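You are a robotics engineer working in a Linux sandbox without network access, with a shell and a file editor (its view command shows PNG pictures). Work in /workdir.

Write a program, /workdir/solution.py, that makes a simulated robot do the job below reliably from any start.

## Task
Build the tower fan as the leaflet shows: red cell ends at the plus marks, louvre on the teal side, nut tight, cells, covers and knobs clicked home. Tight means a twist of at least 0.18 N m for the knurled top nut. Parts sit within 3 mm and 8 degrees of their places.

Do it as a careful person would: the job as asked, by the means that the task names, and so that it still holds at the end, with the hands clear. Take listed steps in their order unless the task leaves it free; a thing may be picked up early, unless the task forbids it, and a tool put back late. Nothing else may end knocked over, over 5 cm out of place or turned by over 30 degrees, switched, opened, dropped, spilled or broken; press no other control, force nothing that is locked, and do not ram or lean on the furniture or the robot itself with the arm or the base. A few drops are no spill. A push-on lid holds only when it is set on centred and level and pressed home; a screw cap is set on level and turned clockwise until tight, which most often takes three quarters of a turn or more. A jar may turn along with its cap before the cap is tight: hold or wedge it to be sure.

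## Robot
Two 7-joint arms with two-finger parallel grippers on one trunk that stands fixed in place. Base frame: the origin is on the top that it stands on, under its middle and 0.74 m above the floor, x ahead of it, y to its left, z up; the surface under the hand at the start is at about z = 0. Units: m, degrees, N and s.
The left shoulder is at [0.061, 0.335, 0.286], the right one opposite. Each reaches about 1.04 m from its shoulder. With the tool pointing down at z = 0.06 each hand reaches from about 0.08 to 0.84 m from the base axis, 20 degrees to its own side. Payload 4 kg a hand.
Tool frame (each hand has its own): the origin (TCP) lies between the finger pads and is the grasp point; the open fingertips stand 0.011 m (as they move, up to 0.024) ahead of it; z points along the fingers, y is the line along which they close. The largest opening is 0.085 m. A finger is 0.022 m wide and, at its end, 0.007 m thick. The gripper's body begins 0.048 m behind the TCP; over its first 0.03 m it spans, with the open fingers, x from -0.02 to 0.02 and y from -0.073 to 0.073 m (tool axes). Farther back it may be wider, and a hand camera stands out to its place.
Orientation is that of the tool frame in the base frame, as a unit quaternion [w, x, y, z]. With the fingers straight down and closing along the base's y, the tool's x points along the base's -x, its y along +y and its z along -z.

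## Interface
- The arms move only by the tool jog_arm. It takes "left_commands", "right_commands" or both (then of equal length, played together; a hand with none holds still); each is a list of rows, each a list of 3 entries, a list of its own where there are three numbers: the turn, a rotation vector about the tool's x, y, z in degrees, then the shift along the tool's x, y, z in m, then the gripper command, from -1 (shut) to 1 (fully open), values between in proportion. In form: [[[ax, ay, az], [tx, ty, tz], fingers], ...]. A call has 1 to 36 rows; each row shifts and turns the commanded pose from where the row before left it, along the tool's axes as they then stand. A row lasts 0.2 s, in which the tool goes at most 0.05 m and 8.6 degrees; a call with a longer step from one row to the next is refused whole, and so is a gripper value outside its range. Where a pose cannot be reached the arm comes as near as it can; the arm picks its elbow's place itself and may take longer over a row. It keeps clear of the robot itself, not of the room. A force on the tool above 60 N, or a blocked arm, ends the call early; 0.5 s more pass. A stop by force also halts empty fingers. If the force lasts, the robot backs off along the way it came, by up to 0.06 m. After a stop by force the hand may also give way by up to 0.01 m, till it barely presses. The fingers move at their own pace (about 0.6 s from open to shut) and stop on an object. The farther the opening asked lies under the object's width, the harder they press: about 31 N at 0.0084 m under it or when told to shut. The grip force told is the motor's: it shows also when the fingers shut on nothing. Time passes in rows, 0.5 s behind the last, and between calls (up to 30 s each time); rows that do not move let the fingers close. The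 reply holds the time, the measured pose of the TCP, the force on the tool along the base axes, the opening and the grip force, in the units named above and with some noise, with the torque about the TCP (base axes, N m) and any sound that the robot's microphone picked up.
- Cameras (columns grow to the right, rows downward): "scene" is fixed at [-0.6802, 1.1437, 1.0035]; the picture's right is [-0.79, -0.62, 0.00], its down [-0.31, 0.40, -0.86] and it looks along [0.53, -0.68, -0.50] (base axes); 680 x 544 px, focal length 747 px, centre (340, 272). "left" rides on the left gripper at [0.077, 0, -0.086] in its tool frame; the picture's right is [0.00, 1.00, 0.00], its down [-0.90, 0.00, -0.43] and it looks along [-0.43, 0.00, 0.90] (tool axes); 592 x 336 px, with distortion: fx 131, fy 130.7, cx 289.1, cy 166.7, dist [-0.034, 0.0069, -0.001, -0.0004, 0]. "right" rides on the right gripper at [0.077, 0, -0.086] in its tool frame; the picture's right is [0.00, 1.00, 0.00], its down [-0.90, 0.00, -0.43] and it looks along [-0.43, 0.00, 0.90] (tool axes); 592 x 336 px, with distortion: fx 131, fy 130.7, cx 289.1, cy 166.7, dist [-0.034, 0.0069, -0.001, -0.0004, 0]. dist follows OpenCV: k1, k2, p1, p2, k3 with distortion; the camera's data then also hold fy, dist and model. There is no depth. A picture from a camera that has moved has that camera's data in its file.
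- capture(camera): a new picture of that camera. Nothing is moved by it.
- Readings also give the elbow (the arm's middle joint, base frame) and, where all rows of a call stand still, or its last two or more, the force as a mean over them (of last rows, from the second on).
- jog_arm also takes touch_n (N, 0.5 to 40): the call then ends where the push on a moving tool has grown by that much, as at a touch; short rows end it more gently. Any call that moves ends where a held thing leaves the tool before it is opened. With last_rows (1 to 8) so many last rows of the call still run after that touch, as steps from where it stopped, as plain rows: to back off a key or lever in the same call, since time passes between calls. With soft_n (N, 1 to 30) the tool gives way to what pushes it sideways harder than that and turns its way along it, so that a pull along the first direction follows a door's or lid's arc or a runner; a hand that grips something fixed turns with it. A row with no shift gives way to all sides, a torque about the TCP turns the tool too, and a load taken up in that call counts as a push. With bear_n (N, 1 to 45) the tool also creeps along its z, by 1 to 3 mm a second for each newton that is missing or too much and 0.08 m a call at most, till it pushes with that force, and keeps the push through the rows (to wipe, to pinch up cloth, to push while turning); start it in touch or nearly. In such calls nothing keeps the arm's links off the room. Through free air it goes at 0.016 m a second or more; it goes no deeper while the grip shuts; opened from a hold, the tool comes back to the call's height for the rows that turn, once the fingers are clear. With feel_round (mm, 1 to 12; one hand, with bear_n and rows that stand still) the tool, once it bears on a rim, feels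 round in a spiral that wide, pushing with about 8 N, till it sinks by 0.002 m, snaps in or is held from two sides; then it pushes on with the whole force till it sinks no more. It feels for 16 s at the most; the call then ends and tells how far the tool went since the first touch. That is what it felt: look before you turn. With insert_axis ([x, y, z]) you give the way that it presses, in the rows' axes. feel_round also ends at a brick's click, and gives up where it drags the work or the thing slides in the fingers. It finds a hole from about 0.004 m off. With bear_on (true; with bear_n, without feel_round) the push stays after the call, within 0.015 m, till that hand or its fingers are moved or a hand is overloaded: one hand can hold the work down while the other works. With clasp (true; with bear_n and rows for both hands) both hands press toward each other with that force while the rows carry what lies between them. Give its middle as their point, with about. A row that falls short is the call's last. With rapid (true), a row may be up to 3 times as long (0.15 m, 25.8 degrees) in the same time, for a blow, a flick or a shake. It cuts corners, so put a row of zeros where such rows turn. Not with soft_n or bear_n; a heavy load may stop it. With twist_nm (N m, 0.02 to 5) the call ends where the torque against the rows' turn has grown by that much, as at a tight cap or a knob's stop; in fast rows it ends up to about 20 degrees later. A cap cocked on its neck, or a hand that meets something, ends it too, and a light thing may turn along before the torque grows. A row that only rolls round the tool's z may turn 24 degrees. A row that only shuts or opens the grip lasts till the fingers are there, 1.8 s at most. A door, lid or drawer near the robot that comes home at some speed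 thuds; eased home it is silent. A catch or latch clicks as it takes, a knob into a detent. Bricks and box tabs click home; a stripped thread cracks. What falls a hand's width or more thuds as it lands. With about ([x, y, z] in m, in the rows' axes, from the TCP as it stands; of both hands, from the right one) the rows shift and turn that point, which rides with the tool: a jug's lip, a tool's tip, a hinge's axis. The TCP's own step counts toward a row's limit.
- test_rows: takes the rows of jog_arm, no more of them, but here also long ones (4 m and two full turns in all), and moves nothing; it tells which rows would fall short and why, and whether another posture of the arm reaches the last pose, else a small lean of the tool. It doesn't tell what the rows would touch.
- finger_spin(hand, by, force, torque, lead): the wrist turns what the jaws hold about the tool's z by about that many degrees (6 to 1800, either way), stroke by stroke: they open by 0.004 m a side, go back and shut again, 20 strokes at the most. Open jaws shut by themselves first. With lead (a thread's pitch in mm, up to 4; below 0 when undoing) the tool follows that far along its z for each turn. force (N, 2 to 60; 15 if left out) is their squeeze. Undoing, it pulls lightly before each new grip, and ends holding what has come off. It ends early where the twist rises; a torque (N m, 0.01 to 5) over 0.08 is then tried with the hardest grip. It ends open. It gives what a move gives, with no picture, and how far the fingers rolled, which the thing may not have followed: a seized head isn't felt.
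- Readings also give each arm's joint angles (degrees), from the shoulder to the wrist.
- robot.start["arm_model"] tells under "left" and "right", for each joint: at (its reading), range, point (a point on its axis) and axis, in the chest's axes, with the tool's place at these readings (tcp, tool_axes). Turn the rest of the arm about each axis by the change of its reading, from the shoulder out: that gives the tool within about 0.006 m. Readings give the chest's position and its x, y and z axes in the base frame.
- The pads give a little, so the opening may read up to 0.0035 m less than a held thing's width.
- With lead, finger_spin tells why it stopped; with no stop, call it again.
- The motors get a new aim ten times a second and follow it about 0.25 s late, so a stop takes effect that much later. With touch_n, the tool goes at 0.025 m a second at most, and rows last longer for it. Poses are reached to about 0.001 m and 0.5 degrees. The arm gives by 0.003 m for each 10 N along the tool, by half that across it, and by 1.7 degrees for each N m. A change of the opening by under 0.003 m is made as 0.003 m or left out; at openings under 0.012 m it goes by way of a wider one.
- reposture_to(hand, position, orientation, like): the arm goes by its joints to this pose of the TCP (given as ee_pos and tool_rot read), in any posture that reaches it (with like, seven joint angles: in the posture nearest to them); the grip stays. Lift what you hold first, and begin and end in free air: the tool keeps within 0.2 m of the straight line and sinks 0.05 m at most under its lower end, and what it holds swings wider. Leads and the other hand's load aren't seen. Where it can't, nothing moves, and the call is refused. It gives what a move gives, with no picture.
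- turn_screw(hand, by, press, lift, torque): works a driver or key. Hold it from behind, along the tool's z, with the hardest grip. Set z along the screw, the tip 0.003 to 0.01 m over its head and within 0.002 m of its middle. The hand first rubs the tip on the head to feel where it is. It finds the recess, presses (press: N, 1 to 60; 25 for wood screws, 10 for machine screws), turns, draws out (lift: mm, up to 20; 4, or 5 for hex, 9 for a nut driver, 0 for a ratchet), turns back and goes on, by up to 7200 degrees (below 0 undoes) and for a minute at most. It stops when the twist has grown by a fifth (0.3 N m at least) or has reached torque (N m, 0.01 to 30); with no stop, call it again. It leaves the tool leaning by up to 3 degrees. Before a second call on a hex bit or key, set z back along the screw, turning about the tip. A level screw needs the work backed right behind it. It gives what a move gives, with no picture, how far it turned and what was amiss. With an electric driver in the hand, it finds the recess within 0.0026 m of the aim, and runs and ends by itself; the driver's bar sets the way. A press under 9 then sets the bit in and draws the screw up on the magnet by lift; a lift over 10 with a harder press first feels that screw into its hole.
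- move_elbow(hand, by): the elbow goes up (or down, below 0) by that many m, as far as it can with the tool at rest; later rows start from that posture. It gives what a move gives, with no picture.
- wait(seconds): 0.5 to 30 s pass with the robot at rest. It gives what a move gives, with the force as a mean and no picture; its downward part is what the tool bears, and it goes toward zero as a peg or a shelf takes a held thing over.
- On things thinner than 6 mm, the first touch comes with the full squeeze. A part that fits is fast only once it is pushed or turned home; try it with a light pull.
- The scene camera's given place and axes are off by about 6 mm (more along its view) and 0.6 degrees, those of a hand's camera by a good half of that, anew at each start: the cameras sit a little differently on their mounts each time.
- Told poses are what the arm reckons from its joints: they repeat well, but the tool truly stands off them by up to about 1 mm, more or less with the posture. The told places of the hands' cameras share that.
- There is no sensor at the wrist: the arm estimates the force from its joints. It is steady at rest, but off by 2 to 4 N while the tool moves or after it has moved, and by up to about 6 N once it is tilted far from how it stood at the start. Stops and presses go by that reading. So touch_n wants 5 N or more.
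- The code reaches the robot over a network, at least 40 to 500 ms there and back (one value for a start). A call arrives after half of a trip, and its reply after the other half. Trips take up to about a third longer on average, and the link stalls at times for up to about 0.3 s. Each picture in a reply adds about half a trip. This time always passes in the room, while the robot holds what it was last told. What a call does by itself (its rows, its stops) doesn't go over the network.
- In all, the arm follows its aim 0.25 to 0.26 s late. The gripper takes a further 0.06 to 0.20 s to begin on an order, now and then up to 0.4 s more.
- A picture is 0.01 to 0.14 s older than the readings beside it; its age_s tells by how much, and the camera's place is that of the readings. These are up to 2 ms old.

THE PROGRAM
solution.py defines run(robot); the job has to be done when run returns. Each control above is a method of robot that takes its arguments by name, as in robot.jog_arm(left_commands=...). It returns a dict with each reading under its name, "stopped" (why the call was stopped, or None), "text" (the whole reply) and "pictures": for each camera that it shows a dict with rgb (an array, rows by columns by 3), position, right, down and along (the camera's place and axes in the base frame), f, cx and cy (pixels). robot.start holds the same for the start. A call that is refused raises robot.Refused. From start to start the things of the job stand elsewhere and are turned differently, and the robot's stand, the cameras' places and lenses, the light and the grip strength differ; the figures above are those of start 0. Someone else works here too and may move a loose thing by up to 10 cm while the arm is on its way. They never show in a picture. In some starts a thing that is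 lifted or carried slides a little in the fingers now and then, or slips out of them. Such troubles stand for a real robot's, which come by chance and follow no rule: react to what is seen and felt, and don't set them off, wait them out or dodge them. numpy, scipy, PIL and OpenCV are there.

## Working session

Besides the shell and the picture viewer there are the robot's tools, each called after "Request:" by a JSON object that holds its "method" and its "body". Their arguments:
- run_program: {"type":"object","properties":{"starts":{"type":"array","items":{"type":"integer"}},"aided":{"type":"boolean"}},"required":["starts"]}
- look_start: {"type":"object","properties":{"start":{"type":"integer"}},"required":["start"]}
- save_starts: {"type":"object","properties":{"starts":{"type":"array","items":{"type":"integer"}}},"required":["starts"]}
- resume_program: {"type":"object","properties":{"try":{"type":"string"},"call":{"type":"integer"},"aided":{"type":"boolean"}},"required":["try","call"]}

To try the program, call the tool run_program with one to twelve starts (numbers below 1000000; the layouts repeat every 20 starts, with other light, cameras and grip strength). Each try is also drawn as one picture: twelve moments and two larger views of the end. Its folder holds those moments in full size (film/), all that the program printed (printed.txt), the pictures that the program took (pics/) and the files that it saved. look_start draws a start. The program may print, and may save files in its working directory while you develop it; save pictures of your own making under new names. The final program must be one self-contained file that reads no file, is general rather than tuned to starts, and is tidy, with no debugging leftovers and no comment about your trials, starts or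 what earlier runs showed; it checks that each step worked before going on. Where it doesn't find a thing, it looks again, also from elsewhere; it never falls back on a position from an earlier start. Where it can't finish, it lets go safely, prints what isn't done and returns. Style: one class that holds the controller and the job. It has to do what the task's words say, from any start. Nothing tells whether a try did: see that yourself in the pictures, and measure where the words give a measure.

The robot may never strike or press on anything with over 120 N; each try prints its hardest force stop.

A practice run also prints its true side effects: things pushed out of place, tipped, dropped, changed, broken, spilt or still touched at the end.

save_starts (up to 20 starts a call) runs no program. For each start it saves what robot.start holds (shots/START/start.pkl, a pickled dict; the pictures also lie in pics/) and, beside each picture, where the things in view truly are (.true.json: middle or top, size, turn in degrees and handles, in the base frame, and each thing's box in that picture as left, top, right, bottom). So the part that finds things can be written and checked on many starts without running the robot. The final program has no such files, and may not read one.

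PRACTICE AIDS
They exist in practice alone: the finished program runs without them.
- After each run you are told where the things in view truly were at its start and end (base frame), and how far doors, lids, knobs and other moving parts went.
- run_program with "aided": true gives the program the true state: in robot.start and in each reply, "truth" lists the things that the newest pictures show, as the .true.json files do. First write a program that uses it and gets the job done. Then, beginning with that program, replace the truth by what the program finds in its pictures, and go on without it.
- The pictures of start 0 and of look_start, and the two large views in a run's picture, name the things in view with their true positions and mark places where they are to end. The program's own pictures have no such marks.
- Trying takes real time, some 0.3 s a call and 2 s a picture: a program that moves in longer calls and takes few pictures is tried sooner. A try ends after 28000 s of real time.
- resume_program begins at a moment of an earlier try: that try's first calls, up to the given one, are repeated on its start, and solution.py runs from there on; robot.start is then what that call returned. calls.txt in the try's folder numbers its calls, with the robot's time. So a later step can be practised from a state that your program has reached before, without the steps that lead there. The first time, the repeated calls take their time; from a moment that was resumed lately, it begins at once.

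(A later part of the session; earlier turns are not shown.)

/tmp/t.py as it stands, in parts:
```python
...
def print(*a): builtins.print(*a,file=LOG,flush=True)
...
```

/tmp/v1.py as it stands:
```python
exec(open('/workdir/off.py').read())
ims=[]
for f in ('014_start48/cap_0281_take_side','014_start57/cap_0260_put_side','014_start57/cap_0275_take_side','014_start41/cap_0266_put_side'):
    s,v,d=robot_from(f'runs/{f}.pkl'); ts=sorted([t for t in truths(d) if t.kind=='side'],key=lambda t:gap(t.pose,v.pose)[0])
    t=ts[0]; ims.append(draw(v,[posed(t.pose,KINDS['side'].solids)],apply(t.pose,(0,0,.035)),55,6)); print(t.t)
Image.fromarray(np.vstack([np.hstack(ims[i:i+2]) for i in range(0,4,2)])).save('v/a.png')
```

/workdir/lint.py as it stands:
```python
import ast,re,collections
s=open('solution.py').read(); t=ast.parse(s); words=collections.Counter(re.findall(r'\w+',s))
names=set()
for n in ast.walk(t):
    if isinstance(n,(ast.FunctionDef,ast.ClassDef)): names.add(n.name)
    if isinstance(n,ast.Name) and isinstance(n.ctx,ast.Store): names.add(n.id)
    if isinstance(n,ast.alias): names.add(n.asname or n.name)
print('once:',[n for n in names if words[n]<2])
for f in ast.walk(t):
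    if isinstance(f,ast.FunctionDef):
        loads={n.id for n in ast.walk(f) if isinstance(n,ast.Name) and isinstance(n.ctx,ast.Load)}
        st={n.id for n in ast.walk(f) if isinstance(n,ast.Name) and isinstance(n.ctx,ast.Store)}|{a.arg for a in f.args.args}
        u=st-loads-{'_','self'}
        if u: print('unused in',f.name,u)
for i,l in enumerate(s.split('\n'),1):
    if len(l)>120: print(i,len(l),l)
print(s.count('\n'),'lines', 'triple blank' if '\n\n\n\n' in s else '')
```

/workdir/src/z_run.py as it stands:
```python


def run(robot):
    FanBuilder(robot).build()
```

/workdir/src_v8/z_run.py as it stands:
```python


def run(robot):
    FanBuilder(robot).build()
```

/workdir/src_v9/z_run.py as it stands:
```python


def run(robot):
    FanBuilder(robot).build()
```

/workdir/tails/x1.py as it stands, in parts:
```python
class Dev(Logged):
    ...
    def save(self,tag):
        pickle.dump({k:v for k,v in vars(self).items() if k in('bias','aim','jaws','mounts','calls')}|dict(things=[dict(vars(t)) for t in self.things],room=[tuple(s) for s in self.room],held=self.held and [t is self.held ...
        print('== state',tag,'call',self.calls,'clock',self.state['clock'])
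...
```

```bash
cd /workdir && cat > chk.sh <<'E'
#!/bin/bash
for d in runs/$1*; do echo "${d: -3} snaps $(grep -c 'snap' $d/log.txt) pops $(grep -c 'pop' $d/log.txt) tight $(grep finger_spin $d/log.txt | tail -2 | grep -c "0.25.*rose to the torque") $(grep -E "^[a-zA-Z]|LOST|Error" $d/log.txt | grep -v "^==\|has left the" | sed -E 's/ jog_arm.*//' | cut -c1-70 | tr '\n' ';')"; done
E
chmod +x chk.sh; ./chk.sh 032; ls -t v | head -30; ls runs/032_start173/cap*louvre*
```

```text
173 snaps 6 pops 0 tight 2 END 564 1306.0;
174 snaps 6 pops 0 tight 2 END 606 1395.3;
175 snaps 6 pops 0 tight 2   LOST 105;END 627 1387.3;
176 snaps 6 pops 0 tight 2   LOST 562;second knob: the left arm finds no free way;second knob: there is no way to put the knob down;second knob: there is no way to put the knob down;END 838 1849.1;
177 snaps 6 pops 0 tight 2 END 549 1355.7;
178 snaps 6 pops 0 tight 2 second cover: the right arm finds no free way;  LOST 292;second side: the left hand was stopped: stopped in row 2 (left hand): ;END 707 1566.9;
179 snaps 6 pops 0 tight 2 END 563 1237.5;
180 snaps 6 pops 0 tight 2 END 580 1379.9;
181 snaps 6 pops 0 tight 2   LOST 400;END 635 1483.7;
182 snaps 6 pops 0 tight 2 END 575 1463.8;
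183 snaps 6 pops 0 tight 2 END 576 1285.8;
184 snaps 6 pops 0 tight 2 END 565 1324.5;
a.png
front_36.png
front_37.png
front_32.png
front_33.png
front_29.png
front_30.png
front_26.png
front_27.png
front_24.png
front_25.png
front_22.png
front_23.png
front_14.png
front_t8.png
front_t0.png
front_t1.png
b.png
c.png
runs/032_start173/cap_0344_take_louvre.pkl
runs/032_start173/cap_0352_put_louvre.pkl
runs/032_start173/cap_0355_put_louvre.pkl
runs/032_start173/cap_0365_press_louvre.pkl
```

```bash
cd /workdir && ls && cat build.sh && ./build.sh && python lint.py; wc -l solution.py; head -60 solution.py
```

```text
__pycache__
build.sh
c1.py
c2.py
c3.py
c4.py
c5.py
cal15L.npy
cand.py
chk.sh
d1.py
dd.py
dev.py
dev.sh
e1.py
f1.py
f2.py
f3.py
fl.py
h1.py
h2.py
h3.py
h4.py
h5.py
h6.py
h7.py
h8.py
h9.py
hb.py
hb2.py
ins.py
k1.py
k2.py
lay.py
lg.sh
lib0.py
lint.py
mkres.py
mont.py
n1.py
off.py
p1.py
p2.py
pics
pl.py
q1.py
q2.py
q3.py
q4.py
q5.py
q6.py
q7.py
rep.sh
runs
s1.py
s2.py
s3.py
s4.py
s5.py
s6.py
s7.py
s8.py
seg.sh
shots
solution.py
src
src_v1
src_v2
src_v3
src_v4
src_v5
src_v6
src_v7
src_v8
src_v9
st.py
start0
sub.py
t1.py
t2.py
t3.py
t4.py
t5.py
t6.py
t7.py
t8.py
t9.py
tails
tr.py
v
v1.py
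ver.py
w1.py
w2.py
w3.py
w4.py
w5.py
x1.py
x2.py
x3.py
x4.py
x5.py
x6.py
x7.py
x8.py
#!/bin/bash
cd /workdir; cat src/[a-y]_*.py ${1:-src/z_run.py} > solution.py; python -m py_compile solution.py
once: ['run']
2197 lines 
2197 solution.py
"""Builds the tower fan.

The hand cameras find each thing by its colours and fit its known shape to the pictures' edges. Every part is then
taken up, lined up over the base by sight, lowered by feel and pressed or screwed home, in the leaflet's order.
After a setback the table is looked at afresh and the step is tried again.
"""
import itertools
import re
from collections import Counter, namedtuple
from contextlib import suppress
from types import SimpleNamespace

import cv2
import numpy as np
from scipy.ndimage import gaussian_filter, gaussian_filter1d, map_coordinates, maximum_filter
from scipy.sparse.csgraph import dijkstra
from scipy.spatial.transform import Rotation

MM = 0.001
HANDS = ("left", "right")
EX, EY, EZ = np.eye(3)


# ---------------------------------------------------------------- poses

def spin(axis, degrees):
    """Rotation matrix about an axis."""
    return Rotation.from_rotvec(np.radians(degrees) * np.asarray(axis, float)).as_matrix()


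def frame(position=(0, 0, 0), rotation=None):
    """4 x 4 pose."""
    pose = np.eye(4)
    pose[:3, 3] = position
    if rotation is not None:
        pose[:3, :3] = rotation
    return pose


def standing(x, y, z=0.0, yaw=0.0):
    """Pose of an upright thing."""
    return frame((x, y, z), spin(EZ, yaw))


def inverse(pose):
    return frame(-pose[:3, :3].T @ pose[:3, 3], pose[:3, :3].T)


def apply(pose, points):
    return np.asarray(points, float) @ pose[:3, :3].T + pose[:3, 3]


def shifted(pose, offset):
    """The pose moved along the base frame's axes."""
    return frame(pose[:3, 3] + offset, pose[:3, :3])


def raised(pose, height):
    return shifted(pose, EZ * height)
```

```bash
cd /workdir && ls v | head -100; ls runs
```

```text
a.png
b.png
c.png
front_14.png
front_22.png
front_23.png
front_24.png
front_25.png
front_26.png
front_27.png
front_29.png
front_30.png
front_32.png
front_33.png
front_36.png
front_37.png
front_t0.png
front_t1.png
front_t8.png
023_start127
023_start128
023_start129
023_start130
023_start131
023_start132
023_start133
023_start134
023_start135
023_start136
027_start137
027_start138
027_start139
027_start140
027_start141
027_start142
027_start143
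027_start144
027_start145
027_start146
027_start147
027_start148
028_start149
028_start150
028_start151
028_start152
028_start153
028_start154
028_start155
028_start156
028_start157
028_start158
028_start159
028_start160
031_start161
031_start162
031_start163
031_start164
031_start165
031_start166
031_start167
031_start168
031_start169
031_start170
031_start171
031_start172
032_start173
032_start174
032_start175
032_start176
032_start177
032_start178
032_start179
032_start180
032_start181
032_start182
032_start183
032_start184
```

View /workdir/start0/pics/000_scene.png

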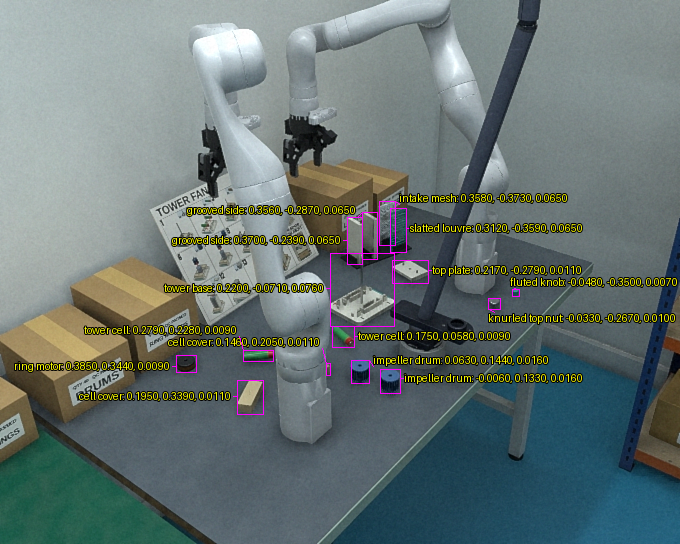

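```bash
cd /workdir && cat src/c_parts.py
```

```text
# ---------------------------------------------------------------- the fan's parts
# The base's frame has its origin on the table, x toward the plus marks and the teal strip toward -y.
# Any other part's frame has its origin in the part's middle and z up as the part is built in.
# A kind has its shape (solids), the turns that leave it the same, the grips that build it in, the ways it can
# lie (rests), more that it takes up (extras), and coloured spots to know it by.

Grip = namedtuple("Grip", "pose width cost")
Kind = namedtuple("Kind", "colour solids turns grips rests extras spots", defaults=[[], []])
Step = namedtuple("Step", "name kind seat entry slack release push spot")


def grips(width, low, yaws, pitches, cost=0.0, ahead=0):
    """Grips across `width` whose pads reach down to `low`, `ahead` of the part's middle (mm)."""
    result = []
    for yaw, pitch in itertools.product(yaws, pitches):
        rotation, lean = pointing_down(yaw, pitch), np.sin(np.radians(pitch))
        tip = spin(EZ, yaw) @ np.array([10 * lean + ahead, 0, low + 11 * abs(lean)]) * MM
        pose = frame(tip - rotation[:, 2] * fingertip(width * MM), rotation)
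        result.append(Grip(pose, width * MM, cost + (pitch / 60) ** 2))
    return result


def flat_grips(width, depth, yaws):
    """Grips that take a lying panel near its end, by a corner of the pads that reaches `depth` past its middle."""
    result = []
    for pitch in (48, 56, 64, -28, -36, -46, -58):
        corner = 10 * abs(np.sin(np.radians(pitch))) + 11 * np.cos(np.radians(pitch))
        result += grips(width, 33, yaws, (pitch,), 2, np.sign(pitch) * (depth - corner))
    return result


def upright_turns(count):
    return [standing(0, 0, 0, yaw) for yaw in np.arange(count) * 360 / count]


def either_way_up(poses, axis):
    return poses + [pose @ frame(rotation=spin(axis, 180)) for pose in poses]


ROUND, TWOFOLD, KEYED = upright_turns(24), upright_turns(2), upright_turns(1)
LENGTHWISE, CROSSWISE, ALL_ROUND = (0, 180), (90, 270), range(0, 360, 30)
LEANS = (0, 12, -12, 24, -24, 36, -36, 48, -48, 60)
PANEL_LEANS = tuple(lean for lean in LEANS if lean != 36)  # at that lean the camera sees a panel end-on
ROD_LEANS = (0, -35, -42, 55, 62)
SPARE_LEANS = (0, 24, -24, -30, 36, -36, -42, 48, 54, 60, 66)
UP, OVER, ON_SIDE, ON_END = np.eye(3), spin(EX, 180), spin(EX, 90), spin(EY, 90)
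PANEL = slab(55, 3, (-58.5, 58.5))
PANEL_GRIPS = grips(55, 38, CROSSWISE, PANEL_LEANS) + flat_grips(55, 2.5, CROSSWISE)
GROOVES = [slab(0.2, 4.2, (-59, 59), 0, -5, y) for y in (-22.3, 22.3)]
RACKED = [("side", standing(-75 * MM, 0, 65 * MM, 180)), ("side", standing(-25 * MM, 0, 65 * MM))] + [
    (kind, frame((56 * MM, y * MM, 64.5 * MM), spin(EX, -3))) for kind, y in (("louvre", -21), ("mesh", 27))]
KINDS = {
    "base": Kind("white", [slab(108, 132, (2, 13.7), 12), peg(5.9, (13.7, 151.4))], KEYED,
                 grips(6, 122, ALL_ROUND, (0, -45, 45)) + grips(6, 135, ALL_ROUND, (0, -45, 45), 0.5), [UP],
                 [block((21.3 * s, 36.5 * s), (-30.3, 30.3), (13, 27)) for s in (-1, 1)]
                 + [block((-38, 38), (-68, -60), (0, 15))],
                 [("teal", slab(70, 12, (9, 11), y=-65))]),
    "rack": Kind("dark", [slab(189, 75, (0, 6))], KEYED, [], [UP],
                 [slab(24, 44, (6, 24), x=x) for x in (-75, -25)]
                 + [slab(44, 16, (6, 24), x=56, y=y) for y in (-24, 24)]),
    "cell": Kind("green", [tube((-0.0325, 0, 0), (0.0325, 0, 0), 0.0088)], KEYED,
                 grips(18, -7, LENGTHWISE, LEANS + (30, -30)), [UP], spots=[("red", slab(10, 16, (0, 6), x=27))]),
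    "cover": Kind("cream", [slab(75, 29, (-11, 11))], TWOFOLD,
                  grips(29, -6, LENGTHWISE, LEANS + (30, -30)), [UP, ON_SIDE, ON_END, OVER]),
    "motor": Kind("dark", [peg(39.5, (-8.5, 8.5))], either_way_up(ROUND, EX),
                  grips(40, -4, (0,), ROD_LEANS), [UP, ON_END], spots=[("black", peg(7, (7.5, 8.5)))]),
    "drum": Kind("blue", [peg(39, (-15.5, 15.5))], either_way_up(ROUND, EX),
                 grips(39, -10, (0,), ROD_LEANS), [UP, ON_END]),
    "side": Kind("white", [slab(10, 54, (-59, 59))] + GROOVES, either_way_up(KEYED, EX),
                 grips(54, 30, (0,), PANEL_LEANS) + grips(54, 30, (180,), PANEL_LEANS, 0.3)
                 + flat_grips(54, 4.5, LENGTHWISE), [UP, ON_END, ON_END.T, ON_SIDE]),
    "louvre": Kind("teal", [PANEL], either_way_up(TWOFOLD, EX), PANEL_GRIPS, [ON_SIDE]),
    "mesh": Kind("pale", [PANEL], either_way_up(TWOFOLD, EX), PANEL_GRIPS, [ON_SIDE]),
    "plate": Kind("white", [slab(75, 58, (-8.5, 2.2))], TWOFOLD, grips(58, -8, LENGTHWISE, LEANS),
                  [UP, ON_END, OVER, spin(EX, 163)],
                  [peg(4, (2.2, 11), x) for x in (-26, 26)] + [slab(60, 44, (-11, -8.5))]),
    "nut": Kind("pale", [peg(24.2, (-1.5, 10)), peg(15, (-10, -1.5))], ROUND, grips(25, 0, (0,), (0,)),
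                [UP, ON_END, OVER, spin(EY, 61)]),
    "knob": Kind("teal", [peg(14.8, (-7, 7))], ROUND, grips(16, -4, (0,), LEANS[:7]), [UP, ON_END, OVER]),
}


def bulk(thing):
    """All that a thing takes up where it is."""
    return posed(thing.pose, KINDS[thing.kind].solids + KINDS[thing.kind].extras)


def carrying(name, riders):
    """The base or the rack as one shape with the parts (kind and seat) that it carries."""
    kind = KINDS[name]
    shapes = [(KINDS[rider].colour, posed(seat, KINDS[rider].solids)) for rider, seat in riders]
    return kind._replace(solids=kind.solids + [solid for _, solids in shapes for solid in solids],
                         spots=kind.spots or [(colour, solids[0]) for colour, solids in shapes if colour != "white"])


def limits_of(solids):
    """The lowest and the highest corner of the box round some solids."""
    reach = np.array([np.abs(solid.pose[:3, :3]) @ solid.half for solid in solids])
    middles = np.array([solid.pose[:3, 3] for solid in solids])
    return (middles - reach).min(0), (middles + reach).max(0)


def resting(kind, rotation):
    """The pose of a thing that rests on the table at the origin."""
    pose = frame(rotation=rotation)
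    return raised(pose, -limits_of(posed(pose, kind.solids + kind.extras))[0][2])


def righted(kind, pose):
    """The pose the right way up, if the thing is the same either way up."""
    return max((pose @ turn for turn in kind.turns), key=lambda turned: turned[2, 2].round(1))


def nearest_rest(part):
    """The rest that is most like how a part lies, and by how many degrees they differ."""
    kind = KINDS[part.kind]
    cosines = [max(rest[2] @ (part.pose @ turn)[2, :3] for turn in kind.turns) for rest in kind.rests]
    return kind.rests[np.argmax(cosines)], np.degrees(np.arccos(min(max(cosines), 1)))


def is_between_pads(kind, in_hand, width):
    """Whether the fingers could hold a part at that pose in the tool's frame."""
    pads = np.array([(x, 0, z) for x in range(-11, 12, 2) for z in range(-36, 1, 2)]) * MM + fingertip(width) * EZ
    return min(distance(solid, pads).min() for solid in posed(in_hand, kind.solids)) < 0


def spare_grips(part):
    """Grips of all sorts on a part as it lies."""
    kind, rest = KINDS[part.kind], frame(rotation=nearest_rest(part)[0])
    low, high = np.divide(limits_of(posed(rest, kind.solids[:1])), MM)
    floor = limits_of(posed(rest, kind.solids + kind.extras))[0][2] / MM
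    depth = max(floor + min(2, (high[2] - floor) / 2 - 2.5), high[2] - 20)
    result = []
    for across, yaws in ((1, LENGTHWISE), (0, CROSSWISE)):
        width, end = high[across] - low[across], high[1 - across] - 14
        if width < WIDEST / MM - 6:
            for ahead in (0, 5, -5) if end < 12 else (0, end, -end):
                result += grips(width, depth, yaws, SPARE_LEANS, 0.3 * bool(ahead) + width / 150, ahead)
    return [grip._replace(pose=inverse(rest) @ grip.pose) for grip in result]


def make_step(name, kind, place, entry, slack, yaw=0, release=0, push=0, spot=(0, 0)):
    """Lengths in mm. A part meets the tower `entry` over its place, and is inside its guides at `slack` over it.

    It is let go `release` over its place, then pressed with `push` N on its top, at `spot` from its middle.
    """
    seat = standing(*np.multiply(place, MM), yaw)
    return Step(name, kind, seat, entry * MM, slack * MM, release * MM, push, np.multiply(spot, MM))


CLICK, FIRM, HARDEST = 34, 14, 40
STEPS = [
    make_step("first cell", "cell", (0, -46.1, 23), 14, 7.5, push=CLICK),
    make_step("second cell", "cell", (0, 46.1, 23), 14, 7.5, push=CLICK),
    make_step("first cover", "cover", (0, -46.1, 25), 19, 6, push=CLICK),
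    make_step("second cover", "cover", (0, 46.1, 25), 19, 6, push=CLICK),
    make_step("ring motor", "motor", (0, 0, 23), 138, 18, release=10),
    make_step("first drum", "drum", (0, 0, 48), 120, 8),
    make_step("second drum", "drum", (0, 0, 80), 88, 8),
    make_step("third drum", "drum", (0, 0, 112), 56, 8),
    make_step("first side", "side", (29, 0, 73), 13, 5, push=FIRM),
    make_step("second side", "side", (-29, 0, 73), 13, 5, yaw=180, push=FIRM),
    make_step("louvre", "louvre", (0, -22.4, 72.5), 118, 40, release=30, push=FIRM, spot=(0, -1)),
    make_step("mesh", "mesh", (0, 22.4, 72.5), 118, 40, release=30, push=FIRM, spot=(0, 1)),
    make_step("top plate", "plate", (0, 0, 137), 24, 3.5, push=FIRM, spot=(0, 21)),
    make_step("nut", "nut", (0, 0, 149.5), 13, 9.5, release=5),
    make_step("first knob", "knob", (26.1, 0, 146.5), 9, 4.5, push=CLICK, spot=(2, 0)),
    make_step("second knob", "knob", (-26.1, 0, 146.5), 9, 4.5, push=CLICK, spot=(-2, 0)),
]


def touches(spot, yaws, pitches):
    """Poses of the shut fingers that rest on a spot from above, and what each costs."""
    poses, costs = [], []
    for yaw, pitch in itertools.product(yaws, pitches):
        rotation = pointing_down(yaw, pitch)
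        poses.append(frame(spot + rotation @ (np.sign(pitch) * 10.5 * MM, 0, -fingertip(0)), rotation))
        costs.append((pitch / 45) ** 2)
    return np.array(poses), np.array(costs)


def presses(step):
    """The touches, in the base's frame, that press on a part in its seat.

    A knob jams unless the fingertips lie flat on it; a panel may wedge between them if it is in line with their gap.
    """
    spot = step.seat[:3, 3] + (*step.spot, limits_of(KINDS[step.kind].solids)[1][2])
    if step.kind == "knob":
        return touches(spot, range(0, 360, 15), (0,))
    return touches(spot, (30, 150, 210, 330) if step.kind in ("louvre", "mesh") else LENGTHWISE, LEANS)
```

```bash
cd /workdir && cat src/o_job.py
```

```text
    # ------------------------------------------------------------ building a part in

    def line_up(self, step):
        """Brings the part in hand to just over its way in, by sight. Gives the height at which the hand is clear."""
        hold, hand = self.held, self.held.hand
        for _ in range(3):
            way = self.carry_to([raised(self.base.pose @ step.seat, step.release)])
            seat = inverse(self.base.pose) @ raised(way.poses[-1], -step.release) @ hold.in_hand
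            view = self.look(hand)
            if self.check_hold(view) & self.check_host(self.base, view):
                break
        else:
            raise Setback("the base keeps moving")
        goal = raised(self.base.pose @ seat, step.entry + 6 * MM) @ inverse(hold.in_hand)
        for _ in range(3):
            self.move(hand, raised(goal, max(self.aim[hand][2, 3] - goal[2, 3], 0)))
            if not self.jog(hand, goal, touch_n=10, rest=2):
                early = self.load_pose()[2, 3] - (self.base.pose @ seat)[2, 3] - step.entry
                hold.grasped = inverse(self.tool(hand)) @ raised(self.load_pose(), -early)
                self.move(hand, raised(self.aim[hand], 8 * MM), rest=2)
            view = self.look(hand)
            if not self.check_hold(view) & self.check_host(self.base, view):
                raise Setback("the part and the base are no longer lined up")
            goal = raised(self.base.pose @ seat, step.entry + 6 * MM) @ inverse(hold.in_hand)
            length, angle = gap(self.aim[hand], goal)
            if length < 2.5 * MM and angle < 1.5:
                break
        self.move(hand, goal, rest=1)
        return way.poses[0][2, 3]

    def insert(self, step):
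        """Lowers the part into its guides. If it meets a rim, it feels for them or is tried a little to one side."""
        hold, hand = self.held, self.held.hand
        start, self.clicked = self.aim[hand] @ hold.in_hand, False
        for offset in itertools.islice(self.pecks, len(PECKS)):
            over = shifted(start, self.base.pose[:3, 0] * offset * MM) @ inverse(hold.in_hand)
            self.move(hand, over, rest=2)
            unloaded = self.force(hand)[2]
            if not self.sink(step) and step.kind != "cell":
                self.jog(hand, rest=2, bear_n=12, feel_round=4, insert_axis=(-self.aim[hand][2, :3]).tolist())
                self.sink(step)
            if self.is_inside(step) or step.kind == "nut" and self.force_if_drawn(hand) < unloaded - 5:
                return
            self.move(hand, raised(self.aim[hand], over[2, 3] - self.aim[hand][2, 3]), rest=2)
            if not self.check_hold(self.look(hand)):
                raise Setback(f"the {step.name} has tipped in the fingers")
        raise Setback(f"the {step.name} does not go in")

    def force_if_drawn(self, hand):
        """The upward force on a hand that is drawn up a little for a moment; it tells if a thread has caught."""
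        start = self.aim[hand]
        self.jog(hand, raised(start, 4 * MM), rest=3)
        force = self.force(hand)[2]
        self.jog(hand, start, rest=1)
        return force

    def sink(self, step):
        """Lowers the part in hand toward its seat till it meets something. Whether it is then inside its guides."""
        force, pace = {"cell": (5.5, 0.001), "knob": (FIRM, 0.004)}.get(step.kind, (8, 0.004))
        self.lower((self.base.pose @ step.seat)[2, 3] + step.release + MM, force, pace)
        return self.is_inside(step)

    def is_inside(self, step):
        return self.clicked or self.load_pose()[2, 3] < (self.base.pose @ step.seat)[2, 3] + step.slack

    def press(self, part, force):
        """Presses on a part in its seat with the shut fingers. Gives how far over its place it then sits."""
        poses, costs = presses(part.step)
        hand, path = self.approach(part, [way_down(at) for at in self.base.pose @ poses], costs, 0)
        self.move(hand, raised(path[-1], max(part.step.slack, 0.03)))
        self.jog(hand, raised(path[-1], -force * GIVE - 5 * MM), touch_n=force, pace=0.002)
        excess = self.tool(hand)[2, 3] - path[-1][2, 3]
        self.move(hand, path[1], pace=0.015)
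        self.move(hand, path[0])
        return excess

    def press_home(self, part):
        """Presses a part till it clicks, or till it is down if it has no catch."""
        step = part.step
        for force in (step.push, min(step.push + 10, HARDEST)):
            excess = self.press(part, force)
            if excess < -3.5 * MM:
                raise self.lost(part, "is not in its place")
            if self.clicked if step.push == CLICK else excess < 2.5 * MM:
                return
        self.jammed = not self.jammed
        if self.jammed:
            raise self.lost(part, "does not go home")
        self.seat(part, raised(step.seat, excess))
        raise Setback(f"the {step.name} has to come out again")

    def twist(self, hand, by, torque):
        """Turns the nut on, and gives the twist that it has met."""
        self.jaws[hand] = loosened(KINDS["nut"].grips[0].width)
        text = self.order("finger_spin", hand=hand, by=by, force=20, torque=torque, lead=1.0)["text"]
        self.aim[hand] = self.tool(hand)
        slipping = re.search(r"at about ([\d.]+) N m", text)
        return torque if "rose to the torque" in text else float(slipping[1]) if slipping else 0.0

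    def tighten(self, nut):
        """Runs the nut down its thread, then tightens it till it has twice met the twist that it needs."""
        grip = KINDS["nut"].grips[0]
        paths = [way_down(raised(nut.pose, 2.5 * MM) @ turn @ grip.pose) for turn in ROUND]
        hand, path = self.approach(nut, paths, 0, loosened(grip.width))
        twists = []
        for _ in range(20):
            spot = frame(path[-1][:3, 3], pointing_down(yaw_of(self.aim[hand])))
            if not self.jog(hand, spot, touch_n=15, rest=1):
                raise self.lost(nut, "does not sit on its thread")
            twists.append(self.twist(hand, 120, NUT_TORQUE) if any(twists) else self.twist(hand, 360, NUT_TORQUE_LIGHT))
            if self.opening(hand) < grip.width / 2:
                raise self.lost(nut, "is not on the rod")
            if sum(twist > NUT_TORQUE_NEEDED for twist in twists) == 2:
                return self.move(hand, raised(self.aim[hand], HOVER), pace=0.015)
        raise Setback("the nut does not get tight")

    def seat(self, part, seat, step=None):
        """Takes note that a part sits on the base; with a step, in its place."""
        part.host, part.seat, part.step, part.pose = self.base, seat, step, self.base.pose @ seat

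    def seated(self, step):
        return next((thing for thing in self.things if thing.step is step), None)

    def build_in(self, step):
        if not self.seated(step):
            if not self.held:
                self.fetch(step)
            part, clear = self.held.part, self.line_up(step)
            self.insert(step)
            if step.kind == "nut":
                self.twist(self.held.hand, 360, NUT_TORQUE_LIGHT)
            self.seat(part, step.seat, step)
            self.let_go(clear)
        if step.kind == "nut":
            self.tighten(self.seated(step))
        elif step.push:
            self.press_home(self.seated(step))

    # ------------------------------------------------------------ the job

    def make_room(self):
        """Moves the base if it stands at a new place and the hands lack room round it."""
        if self.roomy is None or gap(self.roomy, self.base.pose)[0] > 0.02:
            self.roomy = self.base.pose
            if not self.has_room(self.base.pose, CRAMPED):
                self.move_base()

    def rise(self):
        """Lifts both hands straight up, clear of everything on the table."""
        for hand in HANDS:
            goal = raised(self.aim[hand], max(0.34 - self.aim[hand][2, 3], 0))
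            goal[0, 3] = min(goal[0, 3], 0.4)
            self.jog(hand, raised(self.aim[hand], goal[2, 3] - self.aim[hand][2, 3]), goal, pace=0.02)

    def recover(self):
        """Gets the hands clear after a setback. A part in hand gets two more tries, else all is looked at afresh."""
        self.rise()
        if self.held:
            self.held.setbacks += 1
            if self.held.setbacks < 3 and self.held.part is not self.base:
                return
            self.put_aside()
        if self.walls_seen:
            self.look_again()
            self.make_room()

    def persist(self, name, action, *arguments):
        """Tries an action until it works, a few times at most."""
        self.clicked, self.jammed, self.pecks = False, False, itertools.cycle(PECKS)
        for arm in self.arms.values():
            arm.shunned.clear()
        for attempt in range(12):
            try:
                if attempt:
                    self.recover()
                return action(*arguments)
            except Setback as setback:
                print(f"{name}: {setback}")
        raise Setback(f"{name} failed")

    def withdraw(self):
        """Puts down what is still in hand and takes both hands out of the way."""
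        for _ in range(3):
            with suppress(Setback):
                self.rise()
                if self.held:
                    self.put_aside()
                for hand in HANDS:
                    self.travel(hand, self.rests[hand])
                return

    def build(self):
        todo = list(STEPS)
        try:
            self.rise()
            self.persist("looking round", self.get_bearings)
            self.persist("making room", self.make_room)
            while todo:
                self.persist(todo[0].name, self.build_in, todo[0])
                todo.pop(0)
        except Setback:
            print("Not done:", ", ".join(step.name for step in todo))
        self.withdraw()
```

```bash
cd /workdir && python - <<'E'
from PIL import Image
import glob
for f in sorted(glob.glob('v/front_*.png')): print(f, Image.open(f).size)
E
ls pics shots | head -40
```

```text
v/front_14.png (501, 141)
v/front_22.png (501, 141)
v/front_23.png (501, 141)
v/front_24.png (501, 141)
v/front_25.png (501, 141)
v/front_26.png (501, 141)
v/front_27.png (501, 141)
v/front_29.png (501, 141)
v/front_30.png (501, 141)
v/front_32.png (501, 141)
v/front_33.png (501, 141)
v/front_36.png (501, 141)
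v/front_37.png (501, 141)
v/front_t0.png (501, 141)
v/front_t1.png (501, 141)
v/front_t8.png (501, 141)
pics:

shots:
0
1
10
11
12
13
14
15
16
17
18
19
2
3
4
5
6
7
8
9
```

```bash
cd /workdir && cat v1.py; ls runs/032_start173 | head -20; ls runs/032_start173/pics | head; cat shots/0/pics/*scene*.true.json | head -150
```

```text
exec(open('/workdir/off.py').read())
# v1.py size zoom files... : crops round the base/held part, with the model
size,zoom=int(sys.argv[1]),int(sys.argv[2]); ims=[]
for f in sys.argv[3:]:
    f,_,c=f.partition('@'); s,v,d=robot_from(glob.glob('runs/'+f+'*')[0])
    c=np.array(eval(c))*MM if c else apply(s.base.pose,[0,0,.02])
    ims.append(draw(v,[],c,size,zoom))
tile(ims,min(int(os.environ.get('C',4)),len(ims)),'v/a.png')
calls.txt
cap_0006_survey.pkl
cap_0009_survey.pkl
cap_0013_survey.pkl
cap_0016_survey.pkl
cap_0020_survey.pkl
cap_0023_survey.pkl
cap_0027_survey.pkl
cap_0030_survey.pkl
cap_0033_spin.pkl
cap_0035_spin.pkl
cap_0037_spin.pkl
cap_0039_spin.pkl
cap_0044_spin.pkl
cap_0046_spin.pkl
cap_0048_spin.pkl
cap_0050_spin.pkl
cap_0058_take_cell.pkl
cap_0066_put_cell.pkl
cap_0069_put_cell.pkl
000_left.json
000_left.png
000_right.json
000_right.png
000_scene.json
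000_scene.png
008_left.json
008_left.png
011_left.json
011_left.png
{"time_s": 0.0, "things": [{"name": "tower base", "centre": [0.22, -0.071, 0.076], "size": [0.108, 0.132, 0.152], "yaw": -6.0, "tilt": 0, "foot_top_z": [0.0, 0.152], "box": [330, 253, 394, 326]}, {"name": "ring motor", "centre": [0.385, 0.344, 0.009], "size": [0.04, 0.04, 0.018], "yaw": -140.0, "tilt": 0, "foot_top_z": [0.0, 0.018], "box": [176, 355, 196, 372]}, {"name": "top plate", "centre": [0.217, -0.279, 0.011], "size": [0.075, 0.058, 0.022], "yaw": 166.0, "tilt": 0, "foot_top_z": [0.0, 0.022], "box": [392, 260, 428, 283]}, {"name": "impeller drum", "centre": [0.277, 0.064, 0.016], "size": [0.039, 0.039, 0.032], "yaw": -124.0, "tilt": 0, "foot_top_z": [0.0, 0.032]}, {"name": "impeller drum", "centre": [0.063, 0.144, 0.016], "size": [0.039, 0.039, 0.032], "yaw": -135.0, "tilt": 0, "foot_top_z": [0.0, 0.032], "box": [351, 360, 369, 383]}, {"name": "impeller drum", "centre": [-0.006, 0.133, 0.016], "size": [0.039, 0.039, 0.032], "yaw": 167.0, "tilt": 0, "foot_top_z": [0.0, 0.032], "box": [380, 369, 400, 393]}, {"name": "grooved side", "centre": [0.37, -0.239, 0.065], "size": [0.01, 0.054, 0.118], "yaw": 73.0, "tilt": 0, "foot_top_z": [0.006, 0.124], "box": [347, 217, 362, 264]}, {"name": "grooved side", "centre": [0.356, -0.287, 0.065], "size": [0.01, 0.054, 0.118], "yaw": -107.0, "tilt": 0, "foot_top_z": [0.006, 0.124], "box": [362, 212, 377, 259]}, {"name": "slatted louvre", "centre": [0.312, -0.359, 0.065], "size": [0.055, 0.003, 0.117], "yaw": -107.0, "tilt": 3, "foot_top_z": [0.006, 0.123], "box": [390, 208, 406, 252]}, {"name": "intake mesh", "centre": [0.358, -0.373, 0.065], "size": [0.055, 0.003, 0.117], "yaw": -107.0, "tilt": 3, "foot_top_z": [0.006, 0.123], "box": [379, 201, 395, 245]}, {"name":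 "knurled top nut", "centre": [-0.033, -0.267, 0.01], "size": [0.025, 0.025, 0.02], "yaw": 121.0, "tilt": 0, "foot_top_z": [0.0, 0.02], "box": [488, 298, 500, 309]}, {"name": "tower cell", "centre": [0.175, 0.058, 0.009], "size": [0.065, 0.018, 0.018], "yaw": 162.0, "tilt": 0, "foot_top_z": [0.0, 0.018], "box": [332, 326, 354, 347]}, {"name": "cell cover", "centre": [0.146, 0.205, 0.011], "size": [0.075, 0.029, 0.022], "yaw": -108.0, "tilt": 0, "foot_top_z": [0.0, 0.022], "box": [326, 363, 330, 375]}, {"name": "fluted knob", "centre": [-0.048, -0.35, 0.007], "size": [0.016, 0.016, 0.014], "yaw": 39.0, "tilt": 0, "foot_top_z": [0.0, 0.014], "box": [512, 289, 519, 296]}, {"name": "tower cell", "centre": [0.279, 0.228, 0.009], "size": [0.065, 0.018, 0.018], "yaw": -133.0, "tilt": 0, "foot_top_z": [0.0, 0.018], "box": [243, 350, 273, 361]}, {"name": "cell cover", "centre": [0.195, 0.339, 0.011], "size": [0.075, 0.029, 0.022], "yaw": -65.0, "tilt": 0, "foot_top_z": [0.0, 0.022], "box": [237, 380, 263, 414]}]}
```

```bash
cd /workdir && python - <<'E'
from PIL import Image
import glob
fs=sorted(glob.glob('runs/032_start173/pics/*.png'))[:14]
print(fs)
ims=[Image.open(f).convert('RGB') for f in fs if 'scene' not in f][:12]
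W=Image.new('RGB',(592*3,336*4))
for i,im in enumerate(ims): W.paste(im,(592*(i%3),336*(i//3)))
W.save('v/a.png')
E
```

```text
['runs/032_start173/pics/000_left.png', 'runs/032_start173/pics/000_right.png', 'runs/032_start173/pics/000_scene.png', 'runs/032_start173/pics/008_left.png', 'runs/032_start173/pics/011_left.png', 'runs/032_start173/pics/016_left.png', 'runs/032_start173/pics/020_left.png', 'runs/032_start173/pics/025_right.png', 'runs/032_start173/pics/028_right.png', 'runs/032_start173/pics/033_right.png', 'runs/032_start173/pics/037_right.png', 'runs/032_start173/pics/041_right.png', 'runs/032_start173/pics/043_right.png', 'runs/032_start173/pics/046_right.png']
```

View /workdir/v/a.png

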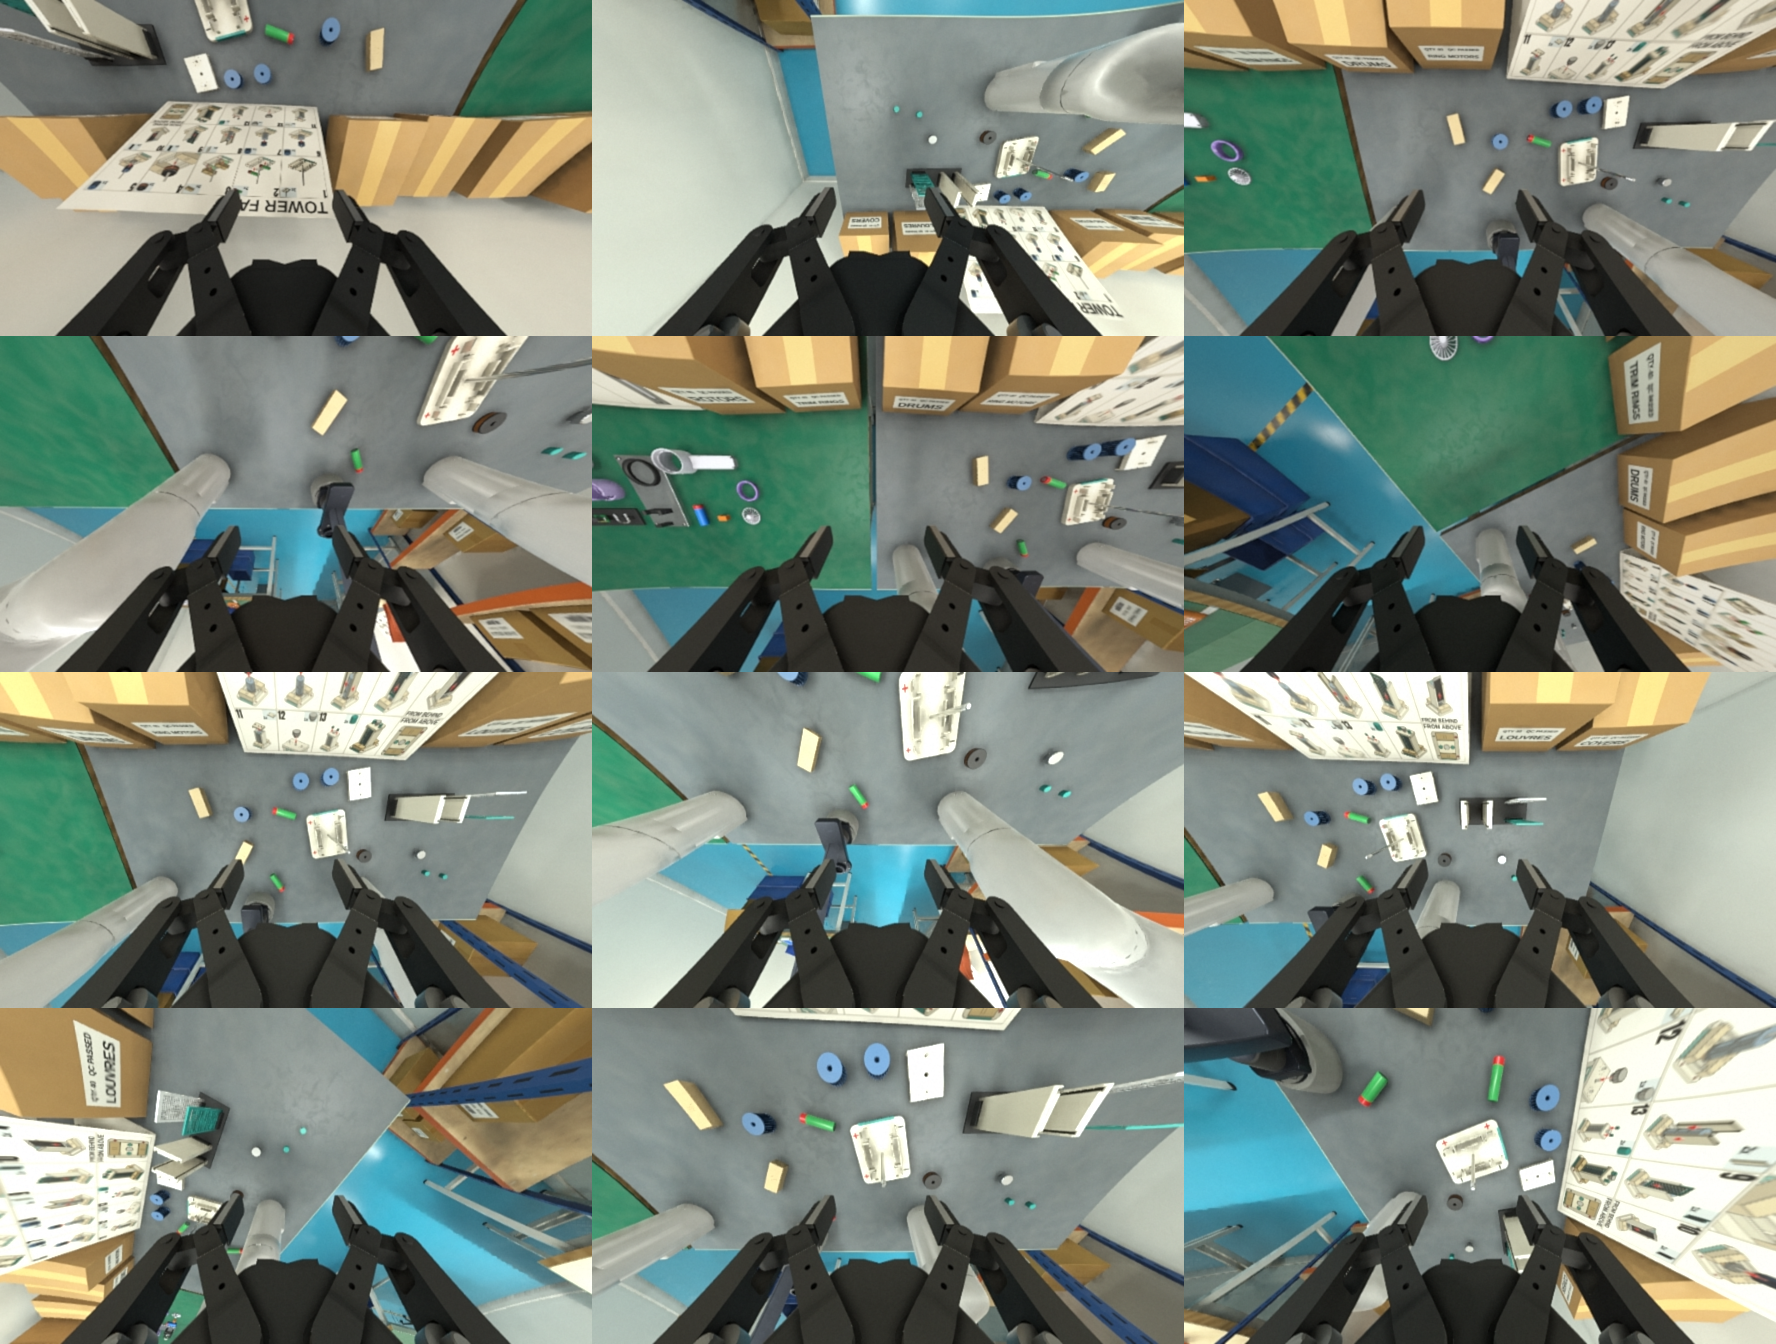

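```bash
cd /workdir && ls runs/032_start17[3-9]/cap_*louvre* | head -40; cat off.py | head -60
```

```text
runs/032_start173/cap_0344_take_louvre.pkl
runs/032_start173/cap_0352_put_louvre.pkl
runs/032_start173/cap_0355_put_louvre.pkl
runs/032_start173/cap_0365_press_louvre.pkl
runs/032_start174/cap_0368_take_louvre.pkl
runs/032_start174/cap_0377_put_louvre.pkl
runs/032_start174/cap_0380_put_louvre.pkl
runs/032_start174/cap_0390_press_louvre.pkl
runs/032_start175/cap_0421_take_louvre.pkl
runs/032_start175/cap_0430_put_louvre.pkl
runs/032_start175/cap_0433_put_louvre.pkl
runs/032_start175/cap_0443_press_louvre.pkl
runs/032_start176/cap_0362_take_louvre.pkl
runs/032_start176/cap_0370_put_louvre.pkl
runs/032_start176/cap_0373_put_louvre.pkl
runs/032_start176/cap_0376_put_louvre.pkl
runs/032_start176/cap_0379_put_louvre.pkl
runs/032_start176/cap_0389_press_louvre.pkl
runs/032_start177/cap_0328_take_louvre.pkl
runs/032_start177/cap_0337_put_louvre.pkl
runs/032_start177/cap_0340_put_louvre.pkl
runs/032_start177/cap_0350_press_louvre.pkl
runs/032_start178/cap_0503_take_louvre.pkl
runs/032_start178/cap_0511_put_louvre.pkl
runs/032_start178/cap_0514_put_louvre.pkl
runs/032_start178/cap_0524_press_louvre.pkl
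runs/032_start179/cap_0343_take_louvre.pkl
runs/032_start179/cap_0351_put_louvre.pkl
runs/032_start179/cap_0354_put_louvre.pkl
runs/032_start179/cap_0364_press_louvre.pkl
import sys,time,pickle,glob,os
for f in sorted(glob.glob('/workdir/src/[a-j]_*.py')): exec(compile(open(f).read(),f,'exec'))
from PIL import Image
from dev import tile
NAMES={'tower base':'base','ring motor':'motor','top plate':'plate','impeller drum':'drum','grooved side':'side','slatted louvre':'louvre','intake mesh':'mesh','knurled top nut':'nut','tower cell':'cell','cell cover':'cover','fluted knob':'knob','slotted block':'rack'}
def R(a,n=1,k=1000): return (np.asarray(a)*k).round(n).tolist()
def loadv(f,mounts=None):
    d=pickle.load(open(f,'rb')); h=d['hand']; rd=d['read']; S=list(MAST)
    for o in HANDS: S+=arm_solids(Arm(*d['arms'][o][:5],[]),np.radians(rd[o+'_joint angles']))[:3 if o==h else None]
    m=mounts[h] if mounts else d['mount']
    return make_view(h,d,m,rd[h+'_gripper_width'],S),d
def truths(d):
    t=d['truth']; t=t['things'] if isinstance(t,dict) else t
    return [SimpleNamespace(kind=NAMES[u['name']],t=u,pose=standing(*u['centre'][:2],u['centre'][2]-(0.076 if 'base' in u['name'] else 0),u['yaw'])) for u in t if u['name'] in NAMES]
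def draw(view,sets,centre=None,size=50,zoom=4,others=()):
    c=project(view,centre if centre is not None else sets[0][0].pose[:3,3]); x0,y0=int(c[0]-size),int(c[1]-size)
    M=np.array([[zoom,0,(-x0+.5)*zoom-.5],[0,zoom,(-y0+.5)*zoom-.5]],float)
    im=cv2.warpAffine(view.image,M,(2*size*zoom,)*2,flags=cv2.INTER_CUBIC).clip(0,255).astype(np.uint8)
    for S,col in zip(sets,[(255,0,255),(255,255,0),(0,255,255)]*9):
        p,_,rim=visible_outline(view,S,list(others))
        for q,r in zip(project(view,p)@M[:,:2].T+M[:,2],rim): cv2.circle(im,(int(q[0]*16),int(q[1]*16)),12 if r else 6,col,-1,cv2.LINE_AA,4)
    return im
def cal(run,tags=('spin',)):
    V=[loadv(f,{h:np.zeros(6) for h in HANDS}) for f in sorted(glob.glob(run+'/cap*.pkl')) if any(t in f for t in tags)]
    out={}
    for h in HANDS:
        vs=[v for v,d in V if v.hand==h]; b=[t for v,d in V if v.hand==h for t in truths(d) if t.kind=='base'][-1]
        B=KINDS['base'].solids
        m,p,s=fit_mount(vs,B,b.pose,posed(b.pose,KINDS['base'].extras)); out[h]=(m,p,s,b.pose)
    return out

def mounts(run):
    f=run+'/mounts.pk'
    if not os.path.exists(f): o=cal(run,('spin','survey') if '010' in run or '009' in run else ('survey','take_base')); pickle.dump({h:o[h][0] for h in HANDS},open(f,'wb'))
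    return pickle.load(open(f,'rb'))
def alltruth(V):
    out=[]
    for v,d in V:
        for t in truths(d):
            if not any(u.kind==t.kind and gap(u.pose,t.pose)[0]<0.004 for u in out): out.append(t)
    return out

def robot_from(f):
    """FanBuilder with the state stored in a capture."""
    src=''.join(open(g).read() for g in sorted(glob.glob('/workdir/src/[k-y]_*.py')))
    if 'FanBuilder' not in globals(): exec(compile(src,'cls','exec'),globals())
    d=pickle.load(open(f,'rb')); s=FanBuilder.__new__(FanBuilder); s.state=d.get('read'); s.arms={h:Arm(*a[:5],[]) for h,a in d['arms'].items()}
    s.things=[Thing(k,p,h,e) for k,p,h,e in d['things']]
    for t in s.things: t.host=None if t.host is None else s.things[t.host]
    for t,n in zip(s.things,d.get('steps',[])): t.step=next((x for x in STEPS if x.name==n),None)
    s.base=next((t for t in s.things if t.kind=='base'),None); s.room=[Solid(*r) for r in d['room']]; s.walls_seen=d['walls_seen']
    s.held=d['held'] and SimpleNamespace(**dict(d['held'],part=s.things[d['held']['part']]))
    for k in ('bias','aim','jaws','mounts','last_seen'): setattr(s,k,dict(d.get(k,{})))
    s.rng=np.random.default_rng(0); s.rests={h:s.rest_posture(h) for h in HANDS}
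    if 'hand' not in d: return s,None,d
    s.robot=SimpleNamespace(capture=lambda camera:dict(pictures={camera:d}))
    return s,s.look(d['hand']),d
```

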